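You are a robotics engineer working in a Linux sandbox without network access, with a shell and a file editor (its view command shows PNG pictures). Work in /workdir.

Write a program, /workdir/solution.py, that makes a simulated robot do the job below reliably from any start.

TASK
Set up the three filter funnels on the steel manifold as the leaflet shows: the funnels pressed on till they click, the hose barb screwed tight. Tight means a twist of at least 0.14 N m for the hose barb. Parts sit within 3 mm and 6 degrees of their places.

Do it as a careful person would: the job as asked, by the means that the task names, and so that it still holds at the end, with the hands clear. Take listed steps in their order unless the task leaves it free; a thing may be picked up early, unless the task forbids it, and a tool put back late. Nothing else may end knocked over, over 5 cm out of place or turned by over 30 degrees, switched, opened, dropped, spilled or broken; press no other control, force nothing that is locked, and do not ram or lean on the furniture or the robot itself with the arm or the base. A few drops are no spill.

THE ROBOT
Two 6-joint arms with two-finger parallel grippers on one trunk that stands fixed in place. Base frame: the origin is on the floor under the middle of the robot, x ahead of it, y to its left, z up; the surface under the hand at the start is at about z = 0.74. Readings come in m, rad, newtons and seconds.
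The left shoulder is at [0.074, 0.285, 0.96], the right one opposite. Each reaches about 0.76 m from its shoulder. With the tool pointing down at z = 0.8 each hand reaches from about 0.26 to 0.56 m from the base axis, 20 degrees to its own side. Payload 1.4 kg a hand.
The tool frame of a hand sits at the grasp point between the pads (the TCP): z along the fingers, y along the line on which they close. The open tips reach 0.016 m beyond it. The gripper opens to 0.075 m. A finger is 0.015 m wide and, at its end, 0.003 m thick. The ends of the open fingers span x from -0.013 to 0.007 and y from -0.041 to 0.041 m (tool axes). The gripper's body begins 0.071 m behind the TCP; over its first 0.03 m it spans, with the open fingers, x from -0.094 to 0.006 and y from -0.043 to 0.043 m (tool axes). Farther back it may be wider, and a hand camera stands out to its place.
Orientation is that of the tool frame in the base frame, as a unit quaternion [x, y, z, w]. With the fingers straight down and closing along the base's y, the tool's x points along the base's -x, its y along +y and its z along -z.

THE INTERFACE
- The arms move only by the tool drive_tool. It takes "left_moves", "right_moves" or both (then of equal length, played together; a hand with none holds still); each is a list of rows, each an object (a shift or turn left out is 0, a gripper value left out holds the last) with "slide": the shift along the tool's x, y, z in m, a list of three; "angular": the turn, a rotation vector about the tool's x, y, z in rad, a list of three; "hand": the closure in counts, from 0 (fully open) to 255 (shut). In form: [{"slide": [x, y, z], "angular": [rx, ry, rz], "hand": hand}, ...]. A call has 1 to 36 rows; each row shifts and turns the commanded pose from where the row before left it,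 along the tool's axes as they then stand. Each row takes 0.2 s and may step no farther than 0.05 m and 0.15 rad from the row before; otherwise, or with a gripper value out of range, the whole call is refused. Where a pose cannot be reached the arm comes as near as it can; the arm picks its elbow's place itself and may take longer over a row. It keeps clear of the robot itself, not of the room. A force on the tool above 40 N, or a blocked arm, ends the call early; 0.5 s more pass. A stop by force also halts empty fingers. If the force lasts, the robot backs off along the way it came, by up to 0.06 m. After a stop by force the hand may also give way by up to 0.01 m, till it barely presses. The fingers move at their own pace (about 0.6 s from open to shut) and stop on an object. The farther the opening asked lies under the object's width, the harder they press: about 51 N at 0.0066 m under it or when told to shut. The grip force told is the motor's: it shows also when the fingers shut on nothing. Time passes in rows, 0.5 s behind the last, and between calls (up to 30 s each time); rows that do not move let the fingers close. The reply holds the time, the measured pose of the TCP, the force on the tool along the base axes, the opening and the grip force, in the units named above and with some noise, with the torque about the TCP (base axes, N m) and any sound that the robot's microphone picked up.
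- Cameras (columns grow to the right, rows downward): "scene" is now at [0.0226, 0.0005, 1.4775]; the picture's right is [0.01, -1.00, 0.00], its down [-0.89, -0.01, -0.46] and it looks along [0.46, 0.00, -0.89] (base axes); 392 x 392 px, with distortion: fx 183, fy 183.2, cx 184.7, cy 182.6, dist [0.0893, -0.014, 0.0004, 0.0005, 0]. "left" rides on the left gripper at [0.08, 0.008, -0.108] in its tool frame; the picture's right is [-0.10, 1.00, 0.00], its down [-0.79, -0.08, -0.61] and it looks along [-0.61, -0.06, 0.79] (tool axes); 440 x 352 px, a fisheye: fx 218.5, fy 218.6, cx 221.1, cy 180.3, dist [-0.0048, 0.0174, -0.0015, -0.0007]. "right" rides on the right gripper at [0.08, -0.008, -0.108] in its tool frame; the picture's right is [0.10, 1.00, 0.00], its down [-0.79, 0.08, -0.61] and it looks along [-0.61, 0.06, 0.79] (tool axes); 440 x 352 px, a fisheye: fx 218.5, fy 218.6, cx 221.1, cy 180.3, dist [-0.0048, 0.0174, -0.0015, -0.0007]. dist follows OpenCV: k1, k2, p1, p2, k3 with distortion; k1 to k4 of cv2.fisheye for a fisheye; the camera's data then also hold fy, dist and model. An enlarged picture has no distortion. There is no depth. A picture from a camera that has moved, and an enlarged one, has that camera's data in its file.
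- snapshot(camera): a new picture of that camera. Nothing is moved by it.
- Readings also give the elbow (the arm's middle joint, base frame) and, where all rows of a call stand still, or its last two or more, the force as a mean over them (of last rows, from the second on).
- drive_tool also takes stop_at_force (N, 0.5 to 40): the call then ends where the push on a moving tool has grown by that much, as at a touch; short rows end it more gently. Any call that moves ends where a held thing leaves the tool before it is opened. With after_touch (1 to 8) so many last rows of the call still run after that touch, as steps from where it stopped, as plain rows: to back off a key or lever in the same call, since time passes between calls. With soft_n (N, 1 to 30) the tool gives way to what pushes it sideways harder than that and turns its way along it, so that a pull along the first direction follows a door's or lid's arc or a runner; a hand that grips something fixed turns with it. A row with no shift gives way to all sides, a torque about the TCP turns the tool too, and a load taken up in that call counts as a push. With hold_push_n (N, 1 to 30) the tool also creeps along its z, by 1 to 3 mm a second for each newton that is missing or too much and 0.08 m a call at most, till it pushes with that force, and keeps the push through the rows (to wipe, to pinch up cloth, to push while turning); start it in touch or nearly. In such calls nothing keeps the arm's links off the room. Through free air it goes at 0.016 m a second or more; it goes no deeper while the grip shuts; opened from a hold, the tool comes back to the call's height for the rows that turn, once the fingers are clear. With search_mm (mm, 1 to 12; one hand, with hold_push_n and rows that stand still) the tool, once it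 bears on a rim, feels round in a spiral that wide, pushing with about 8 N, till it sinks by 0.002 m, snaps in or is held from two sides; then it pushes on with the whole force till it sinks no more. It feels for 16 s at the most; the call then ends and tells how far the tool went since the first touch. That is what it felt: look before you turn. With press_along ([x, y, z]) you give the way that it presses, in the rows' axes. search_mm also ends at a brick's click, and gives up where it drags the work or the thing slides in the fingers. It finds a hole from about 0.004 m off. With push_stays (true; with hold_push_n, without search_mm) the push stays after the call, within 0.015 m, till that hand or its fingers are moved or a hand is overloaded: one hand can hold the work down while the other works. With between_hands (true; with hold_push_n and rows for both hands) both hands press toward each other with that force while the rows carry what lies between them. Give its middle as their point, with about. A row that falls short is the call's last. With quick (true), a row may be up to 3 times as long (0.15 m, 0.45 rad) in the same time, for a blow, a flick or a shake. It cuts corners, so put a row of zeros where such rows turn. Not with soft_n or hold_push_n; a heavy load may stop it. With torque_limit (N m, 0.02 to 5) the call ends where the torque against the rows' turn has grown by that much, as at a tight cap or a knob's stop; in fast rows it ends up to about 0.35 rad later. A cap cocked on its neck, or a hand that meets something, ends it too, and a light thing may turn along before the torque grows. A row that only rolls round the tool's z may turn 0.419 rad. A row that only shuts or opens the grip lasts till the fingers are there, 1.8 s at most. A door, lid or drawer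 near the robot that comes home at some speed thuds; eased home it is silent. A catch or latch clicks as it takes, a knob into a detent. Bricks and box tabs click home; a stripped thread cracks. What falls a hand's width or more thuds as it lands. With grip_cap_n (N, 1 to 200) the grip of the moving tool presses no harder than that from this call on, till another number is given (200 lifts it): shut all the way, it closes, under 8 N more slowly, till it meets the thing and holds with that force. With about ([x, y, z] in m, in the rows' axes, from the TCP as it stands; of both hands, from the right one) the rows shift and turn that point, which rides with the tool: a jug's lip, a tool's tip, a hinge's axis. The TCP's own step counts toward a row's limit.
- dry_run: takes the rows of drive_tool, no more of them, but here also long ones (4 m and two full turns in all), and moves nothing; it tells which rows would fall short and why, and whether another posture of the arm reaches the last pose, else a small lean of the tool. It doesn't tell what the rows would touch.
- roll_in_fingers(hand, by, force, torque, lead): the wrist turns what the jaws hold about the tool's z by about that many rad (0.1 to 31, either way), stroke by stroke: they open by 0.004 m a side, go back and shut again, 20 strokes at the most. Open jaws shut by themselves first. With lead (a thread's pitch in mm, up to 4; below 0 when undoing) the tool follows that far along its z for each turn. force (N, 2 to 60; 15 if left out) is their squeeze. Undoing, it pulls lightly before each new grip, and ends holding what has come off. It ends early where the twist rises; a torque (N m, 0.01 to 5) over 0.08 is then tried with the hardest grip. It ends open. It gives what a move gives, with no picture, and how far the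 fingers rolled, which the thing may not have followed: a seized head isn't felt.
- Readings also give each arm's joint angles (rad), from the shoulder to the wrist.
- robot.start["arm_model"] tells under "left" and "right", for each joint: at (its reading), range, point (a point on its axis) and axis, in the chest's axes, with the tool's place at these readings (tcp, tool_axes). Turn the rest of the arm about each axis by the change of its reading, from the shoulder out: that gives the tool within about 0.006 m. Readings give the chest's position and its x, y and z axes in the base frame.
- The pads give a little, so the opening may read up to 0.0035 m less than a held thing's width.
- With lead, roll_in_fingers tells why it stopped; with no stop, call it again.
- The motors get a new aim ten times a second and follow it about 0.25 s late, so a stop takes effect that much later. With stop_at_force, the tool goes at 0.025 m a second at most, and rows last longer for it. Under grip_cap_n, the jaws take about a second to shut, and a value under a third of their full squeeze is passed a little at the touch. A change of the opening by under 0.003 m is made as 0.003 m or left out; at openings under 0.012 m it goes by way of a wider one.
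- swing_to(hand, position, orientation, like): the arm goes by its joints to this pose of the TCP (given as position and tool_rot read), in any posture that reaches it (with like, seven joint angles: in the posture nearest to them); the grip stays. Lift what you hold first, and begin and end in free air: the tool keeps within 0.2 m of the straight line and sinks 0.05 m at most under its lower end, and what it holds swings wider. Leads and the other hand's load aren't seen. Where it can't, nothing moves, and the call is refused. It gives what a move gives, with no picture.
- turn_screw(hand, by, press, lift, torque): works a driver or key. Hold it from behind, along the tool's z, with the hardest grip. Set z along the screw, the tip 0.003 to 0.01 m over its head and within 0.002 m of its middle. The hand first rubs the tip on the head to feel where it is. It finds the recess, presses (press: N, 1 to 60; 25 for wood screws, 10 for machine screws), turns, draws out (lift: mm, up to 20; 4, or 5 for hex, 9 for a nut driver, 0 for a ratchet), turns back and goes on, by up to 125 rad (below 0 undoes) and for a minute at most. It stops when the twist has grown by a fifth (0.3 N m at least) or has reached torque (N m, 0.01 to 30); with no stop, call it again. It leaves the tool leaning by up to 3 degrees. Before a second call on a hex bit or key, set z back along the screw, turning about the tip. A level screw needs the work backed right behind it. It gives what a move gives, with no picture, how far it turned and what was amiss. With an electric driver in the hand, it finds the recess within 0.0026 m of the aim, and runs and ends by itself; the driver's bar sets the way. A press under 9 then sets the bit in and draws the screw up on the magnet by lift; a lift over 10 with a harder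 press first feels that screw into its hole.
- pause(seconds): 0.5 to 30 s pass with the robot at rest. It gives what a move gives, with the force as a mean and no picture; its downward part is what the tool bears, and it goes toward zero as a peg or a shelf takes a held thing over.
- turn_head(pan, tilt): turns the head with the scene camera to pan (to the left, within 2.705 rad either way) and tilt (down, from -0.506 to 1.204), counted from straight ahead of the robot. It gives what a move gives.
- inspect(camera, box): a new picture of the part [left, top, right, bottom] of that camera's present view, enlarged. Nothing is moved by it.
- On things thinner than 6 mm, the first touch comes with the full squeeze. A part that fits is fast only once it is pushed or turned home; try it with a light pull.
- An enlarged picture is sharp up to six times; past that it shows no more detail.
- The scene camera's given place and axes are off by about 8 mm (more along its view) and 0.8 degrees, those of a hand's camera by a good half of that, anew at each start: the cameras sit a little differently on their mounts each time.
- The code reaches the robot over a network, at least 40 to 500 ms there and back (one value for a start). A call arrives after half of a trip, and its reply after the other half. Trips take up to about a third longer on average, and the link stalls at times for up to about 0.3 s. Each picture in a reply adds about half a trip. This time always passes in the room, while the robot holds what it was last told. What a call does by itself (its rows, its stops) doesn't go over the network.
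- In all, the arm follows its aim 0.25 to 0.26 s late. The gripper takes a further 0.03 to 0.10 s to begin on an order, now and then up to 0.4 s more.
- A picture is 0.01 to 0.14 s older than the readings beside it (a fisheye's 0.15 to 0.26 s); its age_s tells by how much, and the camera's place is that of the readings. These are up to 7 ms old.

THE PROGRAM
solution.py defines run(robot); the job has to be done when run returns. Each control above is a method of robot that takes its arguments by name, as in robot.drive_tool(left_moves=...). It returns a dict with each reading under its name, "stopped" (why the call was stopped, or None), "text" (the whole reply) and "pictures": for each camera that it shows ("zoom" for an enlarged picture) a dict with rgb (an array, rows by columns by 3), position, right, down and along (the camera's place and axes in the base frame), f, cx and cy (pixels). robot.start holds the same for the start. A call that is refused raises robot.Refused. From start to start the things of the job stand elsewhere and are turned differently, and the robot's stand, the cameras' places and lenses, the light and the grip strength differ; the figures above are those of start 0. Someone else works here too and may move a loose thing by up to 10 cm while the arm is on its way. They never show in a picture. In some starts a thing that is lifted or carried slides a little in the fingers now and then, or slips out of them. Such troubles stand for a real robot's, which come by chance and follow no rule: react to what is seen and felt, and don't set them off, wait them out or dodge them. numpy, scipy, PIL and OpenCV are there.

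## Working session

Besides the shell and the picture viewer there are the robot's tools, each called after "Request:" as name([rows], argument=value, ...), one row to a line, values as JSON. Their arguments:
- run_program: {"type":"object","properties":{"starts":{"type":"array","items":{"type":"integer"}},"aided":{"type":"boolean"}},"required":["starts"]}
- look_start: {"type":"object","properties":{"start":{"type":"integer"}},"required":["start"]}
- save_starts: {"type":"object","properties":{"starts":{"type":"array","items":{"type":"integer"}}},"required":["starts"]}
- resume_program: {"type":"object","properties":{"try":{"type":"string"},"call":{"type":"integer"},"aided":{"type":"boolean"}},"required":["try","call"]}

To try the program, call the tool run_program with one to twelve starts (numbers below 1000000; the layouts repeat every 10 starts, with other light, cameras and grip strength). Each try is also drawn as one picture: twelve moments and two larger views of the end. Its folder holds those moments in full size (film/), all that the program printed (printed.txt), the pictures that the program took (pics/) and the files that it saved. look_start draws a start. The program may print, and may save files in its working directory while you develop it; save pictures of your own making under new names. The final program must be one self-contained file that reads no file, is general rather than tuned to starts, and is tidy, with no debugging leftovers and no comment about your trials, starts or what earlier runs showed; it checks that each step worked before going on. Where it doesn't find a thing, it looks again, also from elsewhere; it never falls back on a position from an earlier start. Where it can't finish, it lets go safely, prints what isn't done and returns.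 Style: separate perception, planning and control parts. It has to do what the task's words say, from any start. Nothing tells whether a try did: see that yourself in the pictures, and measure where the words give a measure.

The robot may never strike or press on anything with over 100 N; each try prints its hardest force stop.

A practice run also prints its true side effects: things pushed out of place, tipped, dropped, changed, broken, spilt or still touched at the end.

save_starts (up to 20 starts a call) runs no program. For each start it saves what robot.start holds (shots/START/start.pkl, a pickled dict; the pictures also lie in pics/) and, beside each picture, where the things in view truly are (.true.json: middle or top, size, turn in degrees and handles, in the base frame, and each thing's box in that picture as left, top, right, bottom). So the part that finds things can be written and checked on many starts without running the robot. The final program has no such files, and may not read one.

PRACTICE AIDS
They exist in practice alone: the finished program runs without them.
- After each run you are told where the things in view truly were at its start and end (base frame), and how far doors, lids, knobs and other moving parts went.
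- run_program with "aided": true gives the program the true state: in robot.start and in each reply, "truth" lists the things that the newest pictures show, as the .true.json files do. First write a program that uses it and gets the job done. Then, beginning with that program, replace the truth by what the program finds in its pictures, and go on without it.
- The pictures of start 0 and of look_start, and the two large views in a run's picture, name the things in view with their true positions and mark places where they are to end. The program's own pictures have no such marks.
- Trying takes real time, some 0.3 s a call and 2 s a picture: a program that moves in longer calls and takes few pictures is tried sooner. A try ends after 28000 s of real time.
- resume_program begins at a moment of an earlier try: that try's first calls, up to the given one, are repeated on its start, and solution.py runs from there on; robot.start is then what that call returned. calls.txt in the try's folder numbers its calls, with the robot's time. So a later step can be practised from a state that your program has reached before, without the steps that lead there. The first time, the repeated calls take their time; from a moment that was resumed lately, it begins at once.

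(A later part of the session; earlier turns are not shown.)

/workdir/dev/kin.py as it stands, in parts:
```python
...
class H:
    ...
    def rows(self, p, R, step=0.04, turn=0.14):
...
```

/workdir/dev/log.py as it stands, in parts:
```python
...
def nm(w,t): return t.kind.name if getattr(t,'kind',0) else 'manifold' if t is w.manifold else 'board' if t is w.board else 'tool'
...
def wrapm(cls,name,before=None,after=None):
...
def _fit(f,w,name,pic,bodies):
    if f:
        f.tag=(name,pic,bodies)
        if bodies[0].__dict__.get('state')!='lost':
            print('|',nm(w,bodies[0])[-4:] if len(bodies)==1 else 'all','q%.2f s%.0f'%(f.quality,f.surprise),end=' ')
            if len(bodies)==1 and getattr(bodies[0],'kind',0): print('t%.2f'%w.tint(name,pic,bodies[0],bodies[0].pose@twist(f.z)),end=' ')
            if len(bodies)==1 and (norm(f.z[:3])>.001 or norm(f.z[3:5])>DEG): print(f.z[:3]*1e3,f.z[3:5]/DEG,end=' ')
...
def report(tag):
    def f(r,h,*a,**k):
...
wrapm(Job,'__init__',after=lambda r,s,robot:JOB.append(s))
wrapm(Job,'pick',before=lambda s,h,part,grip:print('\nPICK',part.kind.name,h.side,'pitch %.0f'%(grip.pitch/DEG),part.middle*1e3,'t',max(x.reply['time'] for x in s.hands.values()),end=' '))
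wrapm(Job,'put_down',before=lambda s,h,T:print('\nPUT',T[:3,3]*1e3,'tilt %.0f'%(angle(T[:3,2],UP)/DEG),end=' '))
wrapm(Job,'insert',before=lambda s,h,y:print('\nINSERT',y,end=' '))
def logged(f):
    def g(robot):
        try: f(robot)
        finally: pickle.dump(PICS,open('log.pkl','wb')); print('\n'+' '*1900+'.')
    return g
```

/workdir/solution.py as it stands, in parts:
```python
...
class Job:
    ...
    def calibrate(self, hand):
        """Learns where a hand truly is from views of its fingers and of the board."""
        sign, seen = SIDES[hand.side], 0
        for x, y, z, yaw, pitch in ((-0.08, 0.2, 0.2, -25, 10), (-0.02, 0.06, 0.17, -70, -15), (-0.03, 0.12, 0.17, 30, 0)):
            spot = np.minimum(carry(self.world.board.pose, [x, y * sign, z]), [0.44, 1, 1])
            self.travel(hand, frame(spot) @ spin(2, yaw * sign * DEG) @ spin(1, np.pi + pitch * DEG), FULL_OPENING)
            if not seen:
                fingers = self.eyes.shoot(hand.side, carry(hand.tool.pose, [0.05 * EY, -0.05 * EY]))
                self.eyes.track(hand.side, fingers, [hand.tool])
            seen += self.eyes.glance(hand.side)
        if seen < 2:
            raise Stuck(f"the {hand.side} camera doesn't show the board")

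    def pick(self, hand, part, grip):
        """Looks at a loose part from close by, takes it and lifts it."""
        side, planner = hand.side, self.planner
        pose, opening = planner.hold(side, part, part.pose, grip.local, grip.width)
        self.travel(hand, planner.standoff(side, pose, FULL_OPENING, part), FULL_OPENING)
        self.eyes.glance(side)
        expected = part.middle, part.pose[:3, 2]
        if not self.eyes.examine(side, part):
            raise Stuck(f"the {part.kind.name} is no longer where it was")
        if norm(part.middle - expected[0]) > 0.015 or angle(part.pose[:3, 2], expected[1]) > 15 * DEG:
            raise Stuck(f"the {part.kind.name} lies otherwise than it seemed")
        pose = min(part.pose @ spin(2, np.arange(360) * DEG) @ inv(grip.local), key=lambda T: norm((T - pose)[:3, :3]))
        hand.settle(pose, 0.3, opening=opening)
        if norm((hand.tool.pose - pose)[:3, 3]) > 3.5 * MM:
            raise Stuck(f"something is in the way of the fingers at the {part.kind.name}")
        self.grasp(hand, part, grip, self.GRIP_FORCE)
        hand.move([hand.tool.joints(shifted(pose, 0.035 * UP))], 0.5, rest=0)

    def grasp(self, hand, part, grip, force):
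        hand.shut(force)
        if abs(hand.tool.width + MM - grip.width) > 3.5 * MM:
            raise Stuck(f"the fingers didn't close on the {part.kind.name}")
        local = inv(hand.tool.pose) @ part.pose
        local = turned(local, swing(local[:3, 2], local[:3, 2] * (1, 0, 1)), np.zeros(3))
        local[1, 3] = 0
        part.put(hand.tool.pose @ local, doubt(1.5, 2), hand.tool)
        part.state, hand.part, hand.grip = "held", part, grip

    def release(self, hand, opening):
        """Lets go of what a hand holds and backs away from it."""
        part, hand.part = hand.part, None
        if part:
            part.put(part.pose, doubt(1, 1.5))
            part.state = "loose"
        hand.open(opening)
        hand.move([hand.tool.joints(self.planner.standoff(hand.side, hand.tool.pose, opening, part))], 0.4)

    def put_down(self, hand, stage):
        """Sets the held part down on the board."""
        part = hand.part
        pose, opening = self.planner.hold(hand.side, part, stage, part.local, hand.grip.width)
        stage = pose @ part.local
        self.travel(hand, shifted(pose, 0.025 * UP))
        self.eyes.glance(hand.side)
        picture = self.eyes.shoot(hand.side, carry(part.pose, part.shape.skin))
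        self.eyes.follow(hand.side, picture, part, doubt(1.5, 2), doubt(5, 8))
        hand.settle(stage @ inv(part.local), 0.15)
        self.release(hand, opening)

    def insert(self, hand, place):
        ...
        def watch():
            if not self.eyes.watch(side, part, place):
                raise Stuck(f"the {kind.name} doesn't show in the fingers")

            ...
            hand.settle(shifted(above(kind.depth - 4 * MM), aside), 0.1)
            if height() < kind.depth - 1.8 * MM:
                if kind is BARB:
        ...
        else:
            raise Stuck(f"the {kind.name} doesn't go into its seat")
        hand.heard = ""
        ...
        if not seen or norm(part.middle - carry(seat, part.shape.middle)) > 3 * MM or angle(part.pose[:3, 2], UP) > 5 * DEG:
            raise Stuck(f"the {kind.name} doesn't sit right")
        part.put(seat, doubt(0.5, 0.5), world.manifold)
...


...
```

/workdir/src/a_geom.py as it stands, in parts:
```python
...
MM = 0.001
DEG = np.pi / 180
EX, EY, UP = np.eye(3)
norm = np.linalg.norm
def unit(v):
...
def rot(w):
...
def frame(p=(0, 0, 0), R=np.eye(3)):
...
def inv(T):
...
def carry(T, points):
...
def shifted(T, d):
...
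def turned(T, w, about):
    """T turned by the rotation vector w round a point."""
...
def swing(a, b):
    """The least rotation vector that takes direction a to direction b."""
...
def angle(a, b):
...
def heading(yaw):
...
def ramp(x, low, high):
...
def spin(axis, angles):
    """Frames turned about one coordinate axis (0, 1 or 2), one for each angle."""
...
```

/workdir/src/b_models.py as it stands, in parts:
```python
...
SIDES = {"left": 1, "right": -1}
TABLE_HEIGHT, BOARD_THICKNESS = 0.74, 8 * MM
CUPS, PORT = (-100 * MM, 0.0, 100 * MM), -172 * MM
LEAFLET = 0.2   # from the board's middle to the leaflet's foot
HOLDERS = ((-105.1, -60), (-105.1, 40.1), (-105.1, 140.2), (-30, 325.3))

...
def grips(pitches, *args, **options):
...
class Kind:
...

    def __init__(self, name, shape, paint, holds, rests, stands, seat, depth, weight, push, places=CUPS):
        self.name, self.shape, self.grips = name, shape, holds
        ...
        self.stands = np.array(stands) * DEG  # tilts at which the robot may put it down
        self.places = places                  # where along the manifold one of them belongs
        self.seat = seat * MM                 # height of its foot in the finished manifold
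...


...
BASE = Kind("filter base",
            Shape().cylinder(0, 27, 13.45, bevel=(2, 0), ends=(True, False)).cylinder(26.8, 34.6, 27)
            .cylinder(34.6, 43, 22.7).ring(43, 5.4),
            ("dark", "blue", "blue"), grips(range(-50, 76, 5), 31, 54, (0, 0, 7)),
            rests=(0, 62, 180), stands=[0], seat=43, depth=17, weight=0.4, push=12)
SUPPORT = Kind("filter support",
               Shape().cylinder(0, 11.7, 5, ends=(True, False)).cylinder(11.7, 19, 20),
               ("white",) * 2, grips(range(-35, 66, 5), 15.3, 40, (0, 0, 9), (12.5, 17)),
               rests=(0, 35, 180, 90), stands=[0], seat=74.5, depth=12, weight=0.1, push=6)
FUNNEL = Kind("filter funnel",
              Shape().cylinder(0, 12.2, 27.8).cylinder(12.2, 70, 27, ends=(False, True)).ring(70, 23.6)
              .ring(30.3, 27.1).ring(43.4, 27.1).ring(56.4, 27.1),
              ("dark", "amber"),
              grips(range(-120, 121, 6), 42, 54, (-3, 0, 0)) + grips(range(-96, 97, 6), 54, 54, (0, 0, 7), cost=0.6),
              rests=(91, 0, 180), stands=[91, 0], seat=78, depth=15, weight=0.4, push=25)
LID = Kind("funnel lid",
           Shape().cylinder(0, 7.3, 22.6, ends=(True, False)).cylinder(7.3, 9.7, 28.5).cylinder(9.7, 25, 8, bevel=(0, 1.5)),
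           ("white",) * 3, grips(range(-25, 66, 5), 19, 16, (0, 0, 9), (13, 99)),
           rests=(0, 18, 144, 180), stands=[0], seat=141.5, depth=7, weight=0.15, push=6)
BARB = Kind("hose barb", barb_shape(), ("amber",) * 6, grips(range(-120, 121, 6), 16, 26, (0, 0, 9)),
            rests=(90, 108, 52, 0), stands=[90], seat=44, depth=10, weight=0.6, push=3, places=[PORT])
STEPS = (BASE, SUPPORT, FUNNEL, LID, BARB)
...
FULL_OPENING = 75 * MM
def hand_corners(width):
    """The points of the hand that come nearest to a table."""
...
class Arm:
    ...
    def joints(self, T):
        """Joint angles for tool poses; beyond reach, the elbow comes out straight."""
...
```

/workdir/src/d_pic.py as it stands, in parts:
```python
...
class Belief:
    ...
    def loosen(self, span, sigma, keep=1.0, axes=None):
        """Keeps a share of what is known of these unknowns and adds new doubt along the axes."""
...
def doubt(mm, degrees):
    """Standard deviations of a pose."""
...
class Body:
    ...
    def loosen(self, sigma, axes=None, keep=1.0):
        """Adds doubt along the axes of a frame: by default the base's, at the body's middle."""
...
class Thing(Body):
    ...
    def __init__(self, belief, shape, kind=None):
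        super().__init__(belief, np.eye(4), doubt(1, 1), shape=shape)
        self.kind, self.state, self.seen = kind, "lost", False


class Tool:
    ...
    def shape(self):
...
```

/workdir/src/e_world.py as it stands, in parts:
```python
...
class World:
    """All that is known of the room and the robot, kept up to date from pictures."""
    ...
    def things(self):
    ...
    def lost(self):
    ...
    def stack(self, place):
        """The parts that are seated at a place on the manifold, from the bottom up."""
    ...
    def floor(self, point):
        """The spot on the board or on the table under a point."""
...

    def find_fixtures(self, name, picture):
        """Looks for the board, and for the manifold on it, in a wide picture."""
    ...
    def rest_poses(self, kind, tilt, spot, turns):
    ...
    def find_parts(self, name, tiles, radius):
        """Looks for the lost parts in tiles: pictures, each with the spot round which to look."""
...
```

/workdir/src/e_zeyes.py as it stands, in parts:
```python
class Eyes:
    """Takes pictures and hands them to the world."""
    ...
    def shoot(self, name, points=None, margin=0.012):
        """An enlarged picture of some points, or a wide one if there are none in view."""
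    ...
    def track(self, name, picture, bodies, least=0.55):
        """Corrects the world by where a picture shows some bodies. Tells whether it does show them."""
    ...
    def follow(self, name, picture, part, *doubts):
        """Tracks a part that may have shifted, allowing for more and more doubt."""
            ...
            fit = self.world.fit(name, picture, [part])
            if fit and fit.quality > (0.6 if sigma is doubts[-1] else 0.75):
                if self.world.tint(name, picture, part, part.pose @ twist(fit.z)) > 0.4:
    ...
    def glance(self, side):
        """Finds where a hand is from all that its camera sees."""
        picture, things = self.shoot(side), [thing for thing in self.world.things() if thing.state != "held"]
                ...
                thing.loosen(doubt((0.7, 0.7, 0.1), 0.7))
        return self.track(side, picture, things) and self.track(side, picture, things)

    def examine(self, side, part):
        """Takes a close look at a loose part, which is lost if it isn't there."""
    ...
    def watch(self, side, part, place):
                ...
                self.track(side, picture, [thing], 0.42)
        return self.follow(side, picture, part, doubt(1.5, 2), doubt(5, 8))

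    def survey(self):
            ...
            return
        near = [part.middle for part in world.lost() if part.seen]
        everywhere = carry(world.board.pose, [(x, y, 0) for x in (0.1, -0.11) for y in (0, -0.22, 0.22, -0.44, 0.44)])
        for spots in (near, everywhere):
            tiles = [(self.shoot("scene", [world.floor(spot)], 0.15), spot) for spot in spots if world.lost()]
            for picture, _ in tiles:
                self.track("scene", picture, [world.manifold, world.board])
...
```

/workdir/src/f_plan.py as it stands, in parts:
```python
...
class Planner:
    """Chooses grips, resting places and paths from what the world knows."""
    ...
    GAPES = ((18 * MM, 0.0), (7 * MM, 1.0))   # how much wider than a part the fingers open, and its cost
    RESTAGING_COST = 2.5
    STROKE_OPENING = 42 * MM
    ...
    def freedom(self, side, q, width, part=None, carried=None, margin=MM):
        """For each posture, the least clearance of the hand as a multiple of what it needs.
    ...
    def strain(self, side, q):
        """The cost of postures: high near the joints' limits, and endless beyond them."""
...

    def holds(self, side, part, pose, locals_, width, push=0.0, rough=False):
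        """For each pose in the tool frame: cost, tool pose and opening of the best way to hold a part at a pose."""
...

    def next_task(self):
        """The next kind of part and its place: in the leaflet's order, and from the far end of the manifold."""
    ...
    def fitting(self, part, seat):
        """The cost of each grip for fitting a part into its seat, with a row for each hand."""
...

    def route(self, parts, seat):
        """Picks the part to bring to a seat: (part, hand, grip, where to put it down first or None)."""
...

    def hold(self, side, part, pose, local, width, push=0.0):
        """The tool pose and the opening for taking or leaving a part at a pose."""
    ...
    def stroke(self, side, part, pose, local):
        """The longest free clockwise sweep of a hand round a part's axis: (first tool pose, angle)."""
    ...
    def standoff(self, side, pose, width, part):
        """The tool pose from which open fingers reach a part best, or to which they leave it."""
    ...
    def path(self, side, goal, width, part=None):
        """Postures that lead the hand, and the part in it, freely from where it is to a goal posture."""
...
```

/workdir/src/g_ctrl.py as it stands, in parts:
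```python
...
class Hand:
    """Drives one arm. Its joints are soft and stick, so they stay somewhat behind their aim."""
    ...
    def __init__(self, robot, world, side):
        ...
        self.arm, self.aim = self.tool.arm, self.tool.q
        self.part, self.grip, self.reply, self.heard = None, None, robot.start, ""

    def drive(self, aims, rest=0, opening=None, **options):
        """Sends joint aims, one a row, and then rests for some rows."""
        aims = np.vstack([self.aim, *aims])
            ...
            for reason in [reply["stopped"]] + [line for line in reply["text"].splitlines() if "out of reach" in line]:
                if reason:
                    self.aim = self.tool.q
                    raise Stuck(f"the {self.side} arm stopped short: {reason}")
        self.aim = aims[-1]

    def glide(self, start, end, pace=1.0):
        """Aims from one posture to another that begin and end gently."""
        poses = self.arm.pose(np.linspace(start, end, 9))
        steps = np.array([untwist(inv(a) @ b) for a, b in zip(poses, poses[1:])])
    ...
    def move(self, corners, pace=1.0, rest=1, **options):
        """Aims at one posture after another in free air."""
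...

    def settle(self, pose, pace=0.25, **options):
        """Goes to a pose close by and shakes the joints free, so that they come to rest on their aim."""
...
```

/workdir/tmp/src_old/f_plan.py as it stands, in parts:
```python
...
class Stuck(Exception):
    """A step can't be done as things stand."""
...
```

```bash
cd /workdir && python3 - <<'EOF'
s=open('src/b_models.py').read()
s=s.replace("weight, push, places=CUPS):","weight, push, topple=None, places=CUPS):")
s=s.replace('''        self.places = places   ''','''        self.topple = topple                  # a tilt from which it falls to a better one, and that one
        self.places = places   ''')
s=s.replace('''grips(range(-50, 76, 5), 31, 54, (0, 0, 7)),
            rests=(0, 62, 180), stands=[0], seat=43, depth=17, weight=0.4, push=12)''','''grips([*range(-50, 76, 5), *UPSIDE_DOWN], 31, 54, (0, 0, 7), (-99, 40)),
            rests=(0, 62, 180), stands=[0], seat=43, depth=17, weight=0.4, push=12, topple=(78, 62))''')
s=s.replace('''grips(range(-35, 66, 5), 15.3, 40, (0, 0, 9), (12.5, 17)),
               rests=(0, 35, 180, 90), stands=[0], seat=74.5, depth=12, weight=0.1, push=6)''','''grips([*range(-35, 66, 5), *UPSIDE_DOWN], 15.3, 40, (0, 0, 9), (12.5, 16.5)),
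               rests=(0, 35, 180, 90), stands=[0], seat=74.5, depth=12, weight=0.1, push=6, topple=(72, 35))''')
s=s.replace('''grips(range(-25, 66, 5), 19, 16, (0, 0, 9), (13, 99)),
           rests=(0, 18, 144, 180), stands=[0], seat=141.5, depth=7, weight=0.15, push=6)''','''grips(range(-25, 66, 5), 19, 16, (0, 0, 9), (13, 99)) + grips(UPSIDE_DOWN, 8.5, 57, (0, 0, 7)),
           rests=(0, 18, 144, 180), stands=[0], seat=141.5, depth=7, weight=0.15, push=6, topple=(62, 0))''')
s=s.replace('''HOLDERS = ''','''UPSIDE_DOWN = [*range(100, 151, 5), *range(-150, -99, 5)]   # pitches of the fingers on a part that lies on its head
HOLDERS = ''')
open('src/b_models.py','w').write(s)

s=open('src/f_plan.py').read()
a=s.index('    def holds('); b=s.index('    def next_task(')
s=s[:a]+'''    def holds(self, side, part, pose, locals_, width, push=0.0):
        """For each pose in the tool frame: cost, tool pose and opening of the best way to hold a part at a pose."""
        tool = self.world.tools[side]
        T = pose @ self.TURNS @ np.linalg.inv(locals_)[:, None]
        costs, extra, openings = np.full((3, *T.shape[:2]), np.inf)
        clear = (T[..., 2, :3] @ hand_corners(width).T).min(-1) + T[..., 2, 3] > TABLE_HEIGHT
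        q = np.zeros((*clear.shape, 6))
        q[clear] = tool.joints(T[clear])
        raised, pressing = tool.joints(shifted(T[clear], 0.035 * UP)), q[clear] + tool.lean(q[clear], push, pose[:3, 3])
        costs[clear] = self.strain(side, np.array([q[clear], raised, pressing])).mean(0)
        for gape, price in self.GAPES:
            todo, opening = costs + price < (costs + extra).min(1, keepdims=True), min(width + gape, FULL_OPENING)
            if todo.any():
                free = self.freedom(side, q[todo], opening, part)
                cost = np.where(free > 1, price + 2 * ramp(-free, -3.5, -1) ** 2, np.inf)
                openings[todo] = np.where(cost < extra[todo], opening, openings[todo])
                extra[todo] = np.minimum(cost, extra[todo])
        best = np.arange(len(T)), (costs + extra).argmin(1)
        return (costs + extra)[best], T[best], openings[best]

    def options(self, part, pose, push=0.0):
        """The cost of each grip on a part at a pose, with a row for each hand."""
        grips_ = np.array(part.kind.grips)
        widths = np.array([grip.width for grip in grips_])
        costs = np.zeros((len(SIDES), len(grips_)))
        for (row, side), width in itertools.product(enumerate(SIDES), set(widths)):
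            some = widths == width
            costs[row, some] = self.holds(side, part, pose, [grip.local for grip in grips_[some]], width, push)[0]
        return costs + [grip.cost / 2 for grip in grips_]

    def hemmed_in(self, points):
        """Which points a hand can hardly get at once the funnels stand."""
        x, y, _ = (points - self.world.manifold.pose[:3, 3]).T
        return (x > -0.06) & (abs(y) < 0.16)

    def stages(self, part):
        """Ways to leave a part on a free spot of the board: (cost, its pose when let go, its pose at rest)."""
        world, kind, board = self.world, part.kind, self.world.board
        edge = board.shape.high - part.shape.reach - 0.01
        grid = np.array([(x, y, 0) for x in np.arange(-edge[0], edge[0], 0.02) for y in np.arange(-edge[1], edge[1], 0.02)])
        spots = carry(board.pose, grid)
        others = [carry(thing.pose, thing.shape.skin) for thing in world.things() if thing not in (part, board)]
        others = np.vstack(others + [carry(board.pose, board.shape.skin[board.shape.skin[:, 2] > MM])])
        room = norm(spots[:, None, :2] - others[:, :2], axis=-1).min(1) - part.shape.reach
        costs = ramp(-room, -0.05, 0) ** 2 + abs(spots[:, 1]) + 0.3 * ramp(abs(grid[:, 0]), 0.07, 0.13)
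        costs[(room < 0.008) | self.hemmed_in(spots)] = np.inf
        for _ in range(12):
            spot, cost = spots[costs.argmin()], costs.min()
            costs[norm(spots - spot, axis=1) < 0.06] = np.inf
            for tilt in kind.stands:
                yield from ((cost, pose, pose) for pose in world.rest_poses(kind, tilt, spot, 8))
            for pose, rest in zip(*[world.rest_poses(kind, tilt * DEG, spot, 8) for tilt in kind.topple or ()]):
                yield from ((cost + 3 + 100 * drop, shifted(pose, drop * UP), rest) for drop in (0.002, 0.018, 0.034))

'''+s[b:]
a=s.index('    def route('); b=s.index('    def hold(')
s=s[:a]+'''    def route(self, parts, seat, direct=True):
        """Picks the part to bring to a seat: (part, hand, grip, where to put it down first or None)."""
        goal = self.fitting(parts[0], seat)
        starts = {part: self.options(part, part.pose) for part in parts}
        plans = [(start + (goal if direct else np.inf), part, None) for part, start in starts.items()]
        for part, start in sorted(starts.items(), key=lambda item: item[1].min()):
            if self.RESTAGING_COST + start.min() + goal.min() < min(plan[0].min() for plan in plans):
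                plans += [(start + onward, part, stage) for onward, stage in self.detours(part, goal)]
        costs, part, stage = min(plans, key=lambda plan: plan[0].min())
        if costs.min() == np.inf:
            raise Stuck(f"no way was found to bring a {part.kind.name} to its place")
        row, column = np.unravel_index(costs.argmin(), costs.shape)
        return part, list(SIDES)[row], part.kind.grips[column], stage

    def detours(self, part, goal):
        """For each stage, what it costs with each grip to go there and on to the goal, with one more stage at most."""
        upright, stages, detours = part.pose[2, 2] > -0.2, [], []
        for cost, pose, rest in self.stages(part):
            if pose is rest or not upright:
                put = self.options(part, pose)
                take = put if pose is rest or put.min() == np.inf else self.options(part, rest)
                stages.append((self.RESTAGING_COST + cost + put, take, pose))
        for _ in range(2):
            detours += [(put + (take + goal).min(), pose) for put, take, pose in stages]
            goal = np.min([onward for onward, _ in detours], 0)
        return detours

    def refuge(self, side, part, width):
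        """The easiest stage for a part as it sits in the fingers."""
        return min(self.stages(part), key=lambda stage: stage[0] + self.holds(side, part, stage[1], [part.local], width)[0][0])[1]

    def viewpoint(self, point, sides=SIDES, bearing=None):
        """A hand and a pose from which its camera looks down at a point, if so asked from a bearing."""
        cameras = np.array([frame(point) @ self.TURNS[::2] @ spin(0, np.pi + lean * DEG) @ frame(-distance * UP)
                            for lean in (-15, 0, 15, 30, 45, 60) for distance in (0.22, 0.28, 0.34)]).reshape(-1, 4, 4)
        wanted = UP if bearing is None else unit(UP + 0.7 * heading(bearing))
        views = []
        for side in sides:
            poses = cameras @ inv(self.world.mounts[side])
            q = self.world.tools[side].joints(poses)
            costs = self.strain(side, q) + 8 * norm(cameras[:, :3, 3] - point - 0.22 * wanted, axis=1)
            costs[self.freedom(side, q, FULL_OPENING, margin=0.03) < 1] = np.inf
            views.append((costs.min(), side, poses[costs.argmin()]))
        cost, side, pose = min(views, key=lambda view: view[0])
        return (side, pose) if cost < np.inf else None

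'''+s[b:]
s=s.replace("RESTAGING_COST = 2.5","RESTAGING_COST = 3")
open('src/f_plan.py','w').write(s)

s=open('src/g_ctrl.py').read()
a=s.index('    def settle(')
s=s[:a]+'''    def lean(self, q, force=0.0):
        """The aim at which the hand, in posture q, bears its part and presses it straight down."""
        if self.part is None:
            return q
        return q + self.tool.lean(q, force - self.part.kind.weight, (self.tool.poses(q) @ self.part.local)[:3, 3])

    def settle(self, pose, pace=0.25, **options):
        """Goes to a pose close by and shakes the joints free, so that they come to rest on their aim."""
        aim = self.lean(self.tool.joints(pose))
        self.drive(self.glide(self.aim, aim, pace) + list(aim + self.SHAKE), 1, **options)

    def press(self, force):
        """Presses the part straight down from where it is, giving way to all sides."""
        self.drive(self.glide(self.aim, self.lean(self.tool.q, force), 0.4), 2)

    def arc(self, axis, local, turns, force=0.0):
        """Aims that take the hand round an axis, which has the pose `local` in the tool frame, through some turns."""
        aims = [self.lean(q, force) for q in self.tool.joints(axis @ spin(2, turns) @ inv(local))]
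        return self.glide(self.aim, aims[0]) + aims[1:]

    def shut(self, force):
        self.drive([], 2, 0, grip_cap_n=force)

    def open(self, width):
        self.drive([], 2, width)

    def spans(self, grip):
        """Whether the fingers are as far apart as in a grip; the pads give a little."""
        return abs(self.tool.width + MM - grip.width) < 3.5 * MM
'''
s=s.replace('''                if reason:
                    self.aim = self.tool.q
                    raise Stuck(f"the {self.side} arm stopped short: {reason}")
        self.aim = aims[-1]
''','''                if reason:
                    self.aim = self.tool.q
                    if "torque" in reason and "torque_limit" in options:
                        return False
                    raise Stuck(f"the {self.side} arm stopped short: {reason}")
        self.aim = aims[-1]
        return True
''').replace('''and then rests for some rows."""''','''and then rests for some rows. Returns False at a torque limit."""''')
open('src/g_ctrl.py','w').write(s)

s=open('src/e_zeyes.py').read()
s=s.replace('''        return self.track(side, picture, things) and self.track(side, picture, things)
''','''        if not (self.track(side, picture, things) and self.track(side, picture, things)):
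            return None
        for thing in things:
            if thing.state == "loose" or thing is self.world.manifold:
                self.world.review(side, picture, thing)
        return picture
''').replace('"""Finds where a hand is from all that its camera sees."""','"""Finds where a hand is from all that its camera sees, and notes what is gone. Returns the picture, if it fits."""')
s=s.replace('''        near = [part.middle for part in world.lost() if part.seen]
        everywhere = carry(world.board.pose, [(x, y, 0) for x in (0.1, -0.11) for y in (0, -0.22, 0.22, -0.44, 0.44)])
        for spots in (near, everywhere):
            tiles = [(self.shoot("scene", [world.floor(spot)], 0.15), spot) for spot in spots if world.lost()]
''','''        for spots in world.haunts():
            tiles = [(self.shoot("scene", [spot], 0.15), spot) for spot in spots if world.lost()]
''')
open('src/e_zeyes.py','w').write(s)

s=open('src/e_world.py').read()
s=s.replace('''    def find_fixtures(''','''    def review(self, name, picture, thing):
        """Marks a thing as lost if a picture should show it clearly and doesn't."""
        if norm(thing.middle - self.cameras[name].pose[:3, 3]) < 0.33:
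            fit = self.fit(name, picture, [thing])
            if fit and fit.share > 0.6 and fit.quality < 0.38:
                thing.state = "lost"

    def haunts(self):
        """Spots round which to look for lost parts: where they were last, and all over the table."""
        return ([self.floor(part.middle) for part in self.lost() if part.seen],
                list(carry(self.board.pose, [(x, y, 0) for y in (0, -0.22, 0.22, -0.44, 0.44) for x in (0.1, -0.11)])))

    def sits(self, part, place):
        """Whether a part is where it belongs."""
        seat = self.seat(part.kind, place)
        return norm(part.middle - carry(seat, part.shape.middle)) < 3 * MM and angle(part.pose[:3, 2], UP) < 5 * DEG

    def find_fixtures(''')
open('src/e_world.py','w').write(s)
EOF
cat > src/h_job.py <<'EOF'


class Skills:
    """The single moves of the job. Each checks its outcome and raises Stuck if that is wrong."""

    GRIP_FORCE, SCREWING_FORCE = 30, 45
    TIGHT = 0.2   # N m, with a reserve over the 0.14 that is asked for

    def __init__(self, robot):
        self.world = world = World(robot.start)
        self.eyes, self.planner = Eyes(robot, world), Planner(world)
        self.hands = {side: Hand(robot, world, side) for side in SIDES}

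    def travel(self, hand, pose, opening=None):
        """Takes a hand to a pose in free air, with the other one out of the way. Returns its view from there."""
        for other in self.hands.values():
            if other is not hand:
                self.park(other)
        width = max(hand.tool.width, opening or 0)
        hand.move(self.planner.path(hand.side, hand.tool.joints(pose), width, hand.part), opening=opening)
        return self.eyes.glance(hand.side)

    def arrive(self, hand, pose, opening=None):
        if not self.travel(hand, pose, opening) or self.world.manifold.state == "lost":
            self.world.manifold.state = "lost"
            raise Stuck(f"the {hand.side} camera doesn't show things where they were")

    def park(self, hand):
        sign = SIDES[hand.side]
        q = hand.arm.joints(frame([0.16, 0.56 * sign, 0.97]) @ spin(2, 69 * DEG * sign) @ spin(1, np.pi))
        if abs(q - hand.tool.q).max() > 0.1:
            known = self.world.board.state != "lost"
            hand.move(self.planner.path(hand.side, q, hand.tool.width, hand.part) if known else [q], rest=0)

    def calibrate(self, hand):
        """Learns where a hand truly is from views of its fingers and of the board."""
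        sign, views, fingers = SIDES[hand.side], 0, False
        for x, y, z, yaw, pitch in ((-0.08, 0.2, 0.2, -25, 10), (-0.02, 0.06, 0.17, -70, -15), (-0.03, 0.12, 0.17, 30, 0)):
            spot = np.minimum(carry(self.world.board.pose, [x, y * sign, z]), [0.44, 1, 1])
            pose = frame(spot) @ spin(2, yaw * sign * DEG) @ spin(1, np.pi + pitch * DEG)
            views += bool(self.travel(hand, pose, FULL_OPENING))
            if not fingers:
                picture = self.eyes.shoot(hand.side, carry(hand.tool.pose, [0.05 * EY, -0.05 * EY]))
                fingers = self.eyes.track(hand.side, picture, [hand.tool])
        if views < 2 or not fingers:
            raise Stuck(f"the {hand.side} camera doesn't show the board and the fingers")
        hand.calibrated = True

    def pick(self, hand, part, grip):
        """Looks at a loose part from close by, takes it and lifts it."""
        side, planner = hand.side, self.planner
        pose, opening = planner.hold(side, part, part.pose, grip.local, grip.width)
        self.arrive(hand, planner.standoff(side, pose, FULL_OPENING, part), FULL_OPENING)
        expected = part.middle, part.pose[:3, 2]
        if not self.eyes.examine(side, part):
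            raise Stuck(f"the {part.kind.name} is no longer where it was")
        if norm(part.middle - expected[0]) > 0.015 or angle(part.pose[:3, 2], expected[1]) > 15 * DEG:
            raise Stuck(f"the {part.kind.name} lies otherwise than it seemed")
        pose = min(part.pose @ spin(2, np.arange(360) * DEG) @ inv(grip.local), key=lambda T: norm((T - pose)[:3, :3]))
        hand.settle(pose, 0.3, opening=opening)
        if norm((hand.tool.pose - pose)[:3, 3]) > 4 * MM:
            raise Stuck(f"something is in the way of the fingers at the {part.kind.name}")
        self.grasp(hand, part, grip, self.GRIP_FORCE)
        self.lift(hand)

    def lift(self, hand):
        hand.move([hand.tool.joints(shifted(hand.tool.pose, 0.035 * UP))], 0.5, rest=0)

    def grasp(self, hand, part, grip, force):
        """Shuts the fingers on a part, which comes to lie midway between them."""
        hand.shut(force)
        if not hand.spans(grip):
            raise Stuck(f"the fingers didn't close on the {part.kind.name}")
        local = inv(hand.tool.pose) @ part.pose
        local = turned(local, swing(local[:3, 2], local[:3, 2] * (1, 0, 1)), np.zeros(3))
        local[1, 3] = 0
        local[:3, :3] = rot(swing(grip.local[:3, 2], local[:3, 2])) @ grip.local[:3, :3]
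        part.put(hand.tool.pose @ local, doubt(1.5, 2), hand.tool)
        part.state, hand.part, hand.grip = "held", part, grip

    def release(self, hand, opening):
        """Lets go of what a hand holds and backs away from it."""
        part, hand.part = hand.part, None
        if part:
            part.put(part.pose, doubt(1, 1.5))
            part.state = "loose"
        hand.open(opening)
        hand.move([hand.tool.joints(self.planner.standoff(hand.side, hand.tool.pose, opening, part))], 0.4)

    def put_down(self, hand, stage):
        """Sets the held part down on the board."""
        part = hand.part
        pose, opening = self.planner.hold(hand.side, part, stage, hand.grip.local, hand.grip.width)
        stage = pose @ hand.grip.local
        self.arrive(hand, shifted(pose, 0.03 * UP))
        picture = self.eyes.shoot(hand.side, carry(part.pose, part.shape.skin))
        self.eyes.follow(hand.side, picture, part, doubt(1.5, 2), doubt(5, 8))
        lowest = [carry(T, part.shape.skin)[:, 2].min() for T in (stage, pose @ part.local)]
        hand.settle(shifted(pose, (lowest[0] - lowest[1]) * UP), 0.15)
        self.release(hand, opening)

    def insert(self, hand, place):
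        """Brings the held part into its seat, as far as it goes without force. Returns the opening for letting go."""
        world, side, part, grip, kind = self.world, hand.side, hand.part, hand.grip, hand.part.kind
        seat = world.seat(kind, place)
        pose, opening = self.planner.hold(side, part, seat, grip.local, grip.width, kind.push)
        if kind is BARB:
            pose = self.planner.stroke(side, part, seat, grip.local)[0]
        turn = inv(seat) @ pose @ grip.local

        def above(height):
            return shifted(world.seat(kind, place) @ turn, height * UP) @ inv(part.local)

        def watch():
            if not self.eyes.watch(side, part, place):
                raise Stuck(f"the {kind.name} doesn't show in the fingers")
            if self.planner.freedom(side, hand.tool.joints(above(0))[None], grip.width, part)[0] < 0:
                raise Stuck(f"the {kind.name} has slid too far in the fingers")

        self.arrive(hand, above(kind.depth + 0.022))
        watch()
        for aside in [np.zeros(3)] * 2 + [2 * MM * heading(yaw * DEG) for yaw in (0, 120, 240)]:
            hand.settle(above(kind.depth + 5 * MM))
            watch()
            hand.settle(shifted(above(kind.depth - 4.5 * MM), aside), 0.1)
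            if self.height(part, place) < kind.depth - 2 * MM:
                if kind is not BARB:
                    hand.settle(above(0), 0.1)
                if kind is BARB or self.height(part, place) < 4.5 * MM:
                    return opening
        raise Stuck(f"the {kind.name} doesn't go into its seat")

    def height(self, part, place):
        return (part.pose - self.world.seat(part.kind, place))[2, 3]

    def mount(self, hand, place):
        """Puts the held part in its seat, presses it home, lets go and checks how it sits."""
        world, part, kind = self.world, hand.part, hand.part.kind
        hand.heard = ""
        opening = self.insert(hand, place)
        for force in np.arange(3, kind.push + 11, 3.5):
            if hand.clicked() if kind is FUNNEL else self.height(part, place) < 1.5 * MM or force > kind.push:
                break
            hand.press(force)
        for _ in range(int(force / 7)):
            hand.press(0)
        world.manifold.loosen(doubt((0.1, 0.1, 0), (0, 0, 0.03)) * force)
        self.release(hand, opening)
        if not self.eyes.watch(hand.side, part, place) or not world.sits(part, place):
            raise Stuck(f"the {kind.name} doesn't sit right")
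        if kind is FUNNEL and not hand.clicked():
            raise Stuck("the funnel didn't click")
        part.put(world.seat(kind, place), doubt(0.5, 0.5), world.manifold)
        part.state = "seated"

    def screw(self, hand, part, grip):
        """Turns the barb, which stands in its port, stroke by stroke until it is tight."""
        world, side, opening = self.world, hand.side, self.planner.STROKE_OPENING
        seat = world.seat(BARB, PORT)
        first, sweep = self.planner.stroke(side, part, seat, grip.local)
        turn, turns = inv(seat) @ first @ grip.local, -np.linspace(0, sweep, 2 + int(sweep / 0.1))
        gap, turned_by = self.height(part, PORT), 0.0

        def axis():
            return shifted(world.seat(BARB, PORT) @ turn, gap * UP)

        if hand.part is None:
            self.arrive(hand, self.planner.standoff(side, axis() @ inv(grip.local), opening, part), opening)
        while turned_by < 6 * 2 * np.pi:
            if hand.part is None:
                hand.settle(axis() @ inv(grip.local))
                if not self.eyes.watch(side, part, PORT):
                    part.state = "lost"
                    raise Stuck("the hose barb doesn't stand in its port")
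                gap = self.height(part, PORT)
                self.grasp(hand, part, grip, self.SCREWING_FORCE)
            try:
                free = hand.drive(hand.arc(axis(), part.local, turns, 2), 1, torque_limit=self.TIGHT)
                hand.press(0)
            finally:
                part.put(axis(), doubt((0.3, 0.3, 0.7), 0.4), world.manifold)
                part.state, hand.part = "seated", None
                world.manifold.loosen(doubt((0.4, 0.4, 0), (0, 0, 0.1)))
            if not free and gap < 1.5 * MM:
                return self.release(hand, opening)
            turned_by += max(sweep, 0.7)
            hand.open(opening)
            hand.drive(hand.arc(axis(), grip.local, turns[::-1]))
        raise Stuck("the hose barb doesn't get tight")


class Job(Skills):
    """Works through the leaflet, and gets over what goes wrong on the way."""

    PATIENCE = 12   # tries without a new part in its place

    def __init__(self, robot):
        super().__init__(robot)
        self.troubles = (Stuck, robot.Refused, np.linalg.LinAlgError)
        self.tight, self.fumbles = False, 0

    def do(self):
        """Tells whether the job got done."""
        tries, most = 0, 0
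        while tries < self.PATIENCE:
            try:
                if self.step():
                    return True
            except self.troubles as trouble:
                print(f"Trying again: {trouble}.")
                self.attempt(self.recover)
            seated = sum(part.state == "seated" for part in self.world.parts)
            tries, most = (0, seated) if seated > most else (tries + 1, most)
        return False

    def attempt(self, action, *args):
        try:
            action(*args)
        except self.troubles as trouble:
            print(f"Going on, though {trouble}.")

    def step(self):
        """Does the next thing that is due. Tells whether all is done."""
        world, planner = self.world, self.planner
        if "lost" in (world.board.state, world.manifold.state):
            self.survey()
        for hand in self.hands.values():
            if not hand.calibrated:
                self.calibrate(hand)
        task = planner.next_task()
        if task:
            self.advance(*task)
        elif not self.tight:
            barb = world.stack(PORT)[0]
            _, side, grip, _ = planner.route([barb], world.seat(BARB, PORT))
            self.screw(self.hands[side], barb, grip)
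            self.tight = True
        else:
            self.audit()
            return True
        return False

    def advance(self, kind, place):
        """Takes a part of this kind to a place, or a stage on the way there."""
        world, planner = self.world, self.planner
        hand, stage = next((hand for hand in self.hands.values() if hand.part), None), None
        if hand is None:
            self.search(kind)
            loose = [part for part in world.parts if part.state == "loose"]
            hemmed = [part for part in loose if part.kind in (LID, BARB) and planner.hemmed_in(part.middle)]
            if kind is BASE and hemmed and not hemmed[0].fetched:
                hemmed[0].fetched = True
                part, side, grip, stage = planner.route(hemmed[:1], world.seat(hemmed[0].kind, hemmed[0].kind.places[-1]), False)
            else:
                parts, seat = [part for part in loose if part.kind is kind], world.seat(kind, place)
                parts = [part for part in parts if norm(part.pose[:3, 3] - seat[:3, 3]) < 0.04] or parts
                part, side, grip, stage = planner.route(parts, seat)
            hand, self.fumbles = self.hands[side], 0
            self.pick(hand, part, grip)
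        elif self.fumbles > 1 or hand.part.kind is not kind:
            stage = planner.refuge(hand.side, hand.part, hand.grip.width)
        if stage is not None:
            self.put_down(hand, stage)
        elif kind is BARB:
            self.tight = False
            self.insert(hand, place)
            hand.press(3)
            self.screw(hand, hand.part, hand.grip)
            self.tight = True
        else:
            self.mount(hand, place)

    def survey(self):
        for hand in self.hands.values():
            self.park(hand)
        self.eyes.survey()
        if "lost" in (self.world.board.state, self.world.manifold.state):
            raise Stuck("the manifold wasn't found")

    def search(self, kind):
        """Looks for the lost parts of a kind with the head camera, and then with those on the hands."""
        world = self.world

        def missing():
            return any(part.kind is kind for part in world.lost())

        if missing():
            self.survey()
        for spot in sum(world.haunts(), []):
            view = missing() and self.planner.viewpoint(spot)
            picture = view and self.travel(self.hands[view[0]], view[1], FULL_OPENING)
            if picture:
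                world.find_parts(view[0], [(picture, spot)], 0.125)
        if missing():
            raise Stuck(f"a {kind.name} wasn't found")

    def recover(self):
        """Gets the hands clear after a trouble, and notes a part that has left the fingers."""
        self.fumbles += 1
        for hand in self.hands.values():
            if hand.part:
                hand.drive([], 2)
                if hand.spans(hand.grip):
                    self.lift(hand)
                    continue
                hand.part.put(hand.part.pose, doubt(1, 1))
                hand.part.state, hand.part = "lost", None
            if abs(hand.tool.pose[1, 3]) < 0.5 or hand.tool.pose[2, 3] < 0.9:
                self.release(hand, min(max(hand.tool.width + 0.008, 0.03), FULL_OPENING))

    def audit(self):
        """Looks at the finished manifold once more."""
        world = self.world
        view = self.planner.viewpoint(world.seat(LID, 0)[:3, 3])
        if view:
            self.arrive(self.hands[view[0]], view[1], FULL_OPENING)
        for place in CUPS:
            lid = world.stack(place)[-1]
            seen = self.eyes.watch(view[0] if view else "scene", lid, place)
            if not seen or not world.sits(lid, place):
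                lid.state = "loose"
                raise Stuck("a lid has come off its funnel")

    def finish(self):
        """Puts down what is still held, takes the hands away and tells what isn't done."""
        for hand in self.hands.values():
            if hand.part:
                self.attempt(self.put_down, hand, self.planner.refuge(hand.side, hand.part, hand.grip.width))
            self.attempt(self.park, hand)
        for kind in STEPS:
            count = sum(part.kind is kind and part.state != "seated" for part in self.world.parts)
            if count:
                print(f"Not done: {count} of {len(kind.places)} x {kind.name} not in place.")
        if not self.tight:
            print("Not done: the hose barb isn't screwed tight.")


def run(robot):
    job = Job(robot)
    if job.do():
        print("The three funnels are set up and the hose barb is tight.")
    job.finish()
EOF
python3 - <<'EOF'
s=open('/workdir/src/g_ctrl.py').read()
s=s.replace('''        self.part, self.grip, self.reply, self.heard = None, None, robot.start, ""
''','''        self.part, self.grip, self.reply, self.heard, self.calibrated = None, None, robot.start, "", False
''')
s+='''
    def clicked(self):
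        return "snap" in self.heard or "click" in self.heard
'''
open('/workdir/src/g_ctrl.py','w').write(s)
s=open('/workdir/src/d_pic.py').read()
s=s.replace('self.kind, self.state, self.seen = kind, "lost", False','self.kind, self.state, self.seen, self.fetched = kind, "lost", False, False')
open('/workdir/src/d_pic.py','w').write(s)
s=open('/workdir/src/e_zeyes.py').read()
s=s.replace('''        return self.follow(side, picture, part, doubt(1.5, 2), doubt(5, 8))
''','''        in_thread = part.kind is BARB and part.state == "seated"
        return self.follow(side, picture, part, doubt(0.1, 0.1) if in_thread else doubt(1.5, 2), doubt(5, 8))
''').replace("(0.6 if sigma is doubts[-1] else 0.75)","(0.58 if sigma is doubts[-1] else 0.68)")
open('/workdir/src/e_zeyes.py','w').write(s)
s=open('/workdir/dev/log.py').read()
s=s.replace("wrapm(Job,'pick'","wrapm(Skills,'pick'").replace("wrapm(Job,'put_down'","wrapm(Skills,'put_down'").replace("wrapm(Job,'insert'","wrapm(Skills,'insert'")
s=s.replace('''def logged(f):''','''wrapm(World,'sits',after=lambda r,w,p,y:print('\\n    SITS',r,(p.middle-carry(w.seat(p.kind,y),p.shape.middle))*1e3,p.pose[:2,2]/DEG,end=' '))
def _stroke(r,h,*a,**k):
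    if 'torque_limit' in k: report('STROKE %s M %.2f'%(h.reply['stopped'],h.reply[h.side+'_moment'][2]))(0,h,0)
wrapm(Hand,'drive',after=_stroke)
wrapm(Eyes,'watch',after=lambda r,s,side,p,y:print('h %.1f'%((p.pose-s.world.seat(p.kind,y))[2,3]*1e3),end=' '))
def logged(f):''')
s=s.replace('''            print('|',nm(w,bodies[0])[-4:] if len(bodies)==1 else 'all','q%.2f s%.0f'%(f.quality,f.surprise),end=' ')
''','''            if pic.model=='fisheye' and len(bodies)==1:
                if f.quality<.62 and f.share>.6: print('| REVIEW',nm(w,bodies[0])[-4:],'q%.2f sh%.2f'%(f.quality,f.share),end=' ')
                return
            print('|',nm(w,bodies[0])[-4:] if len(bodies)==1 else 'all','q%.2f s%.0f'%(f.quality,f.surprise),end=' ')
''')
s+="\nrun=logged(run)\n"
open('/workdir/dev/log.py','w').write(s)
EOF
export OMP_NUM_THREADS=1; (python3 dev/t4.py 0 1 2 3 4 & python3 dev/t4.py 5 6 7 8 9; wait); python3 build.py log
```

```text
0 t31 | r base r40 r25 r15 | upport r15 l20 l15 | funnel r66 r60 r-48 | el lid l35 l20 l25 | e barb l-60>90>r60 
5 t60 | r base l25 r45 r35 | upport r35 l35 l30 | funnel r66 r84 r120>91>r66 | el lid l45 l40 STUCK | e barb l-96>90>l-48>90>r60 
1 t32 | r base r30 r15 r15 | upport l20 r20 r15 | funnel r30 r60 r72 | el lid r35 l30 l20 | e barb l-90>90>r60 
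6 t56 | r base r40 r30 r20 | upport r25 l30 l20 | funnel r84 r72 r120>91>r60 | el lid r35 l35 l25 | e barb l120>90>r60 
2 t58 | r base r30 r20 r15 | upport l20 r20 r15 | funnel r84 r-42 r-54 | el lid r35 l35 l25 | e barb l-48>90>r60 
7 t18 | r base l40 r45 r45 | upport r40 l40 r45 | funnel r72 r84 r-54 | el lid r40 l50 l45 | e barb l-48>90>r60 
3 t31 | r base r40 r25 r15 | upport l20 r15 l20 | funnel r84 r78 r-54 | el lid l35 l25 l15 | e barb l-60>90>r60 
4 t30 | r base r30 r20 r45 | upport l15 r20 l25 | funnel r54 r60 r-48 | el lid l40 l25 l15 | e barb l108>90>r60 
8 t116 | r base r30 r20 r-5 | upport l25 r20 r15 | funnel r60 r-48 r78 | el lid r25 l35 l25 | e barb l120>90>r60 
9 t31 | r base r25 r15 r50 | upport l20 r15 r15 | funnel r60 r66 r-54 | el lid r15 l35 l35 | e barb l120>90>r60 
```

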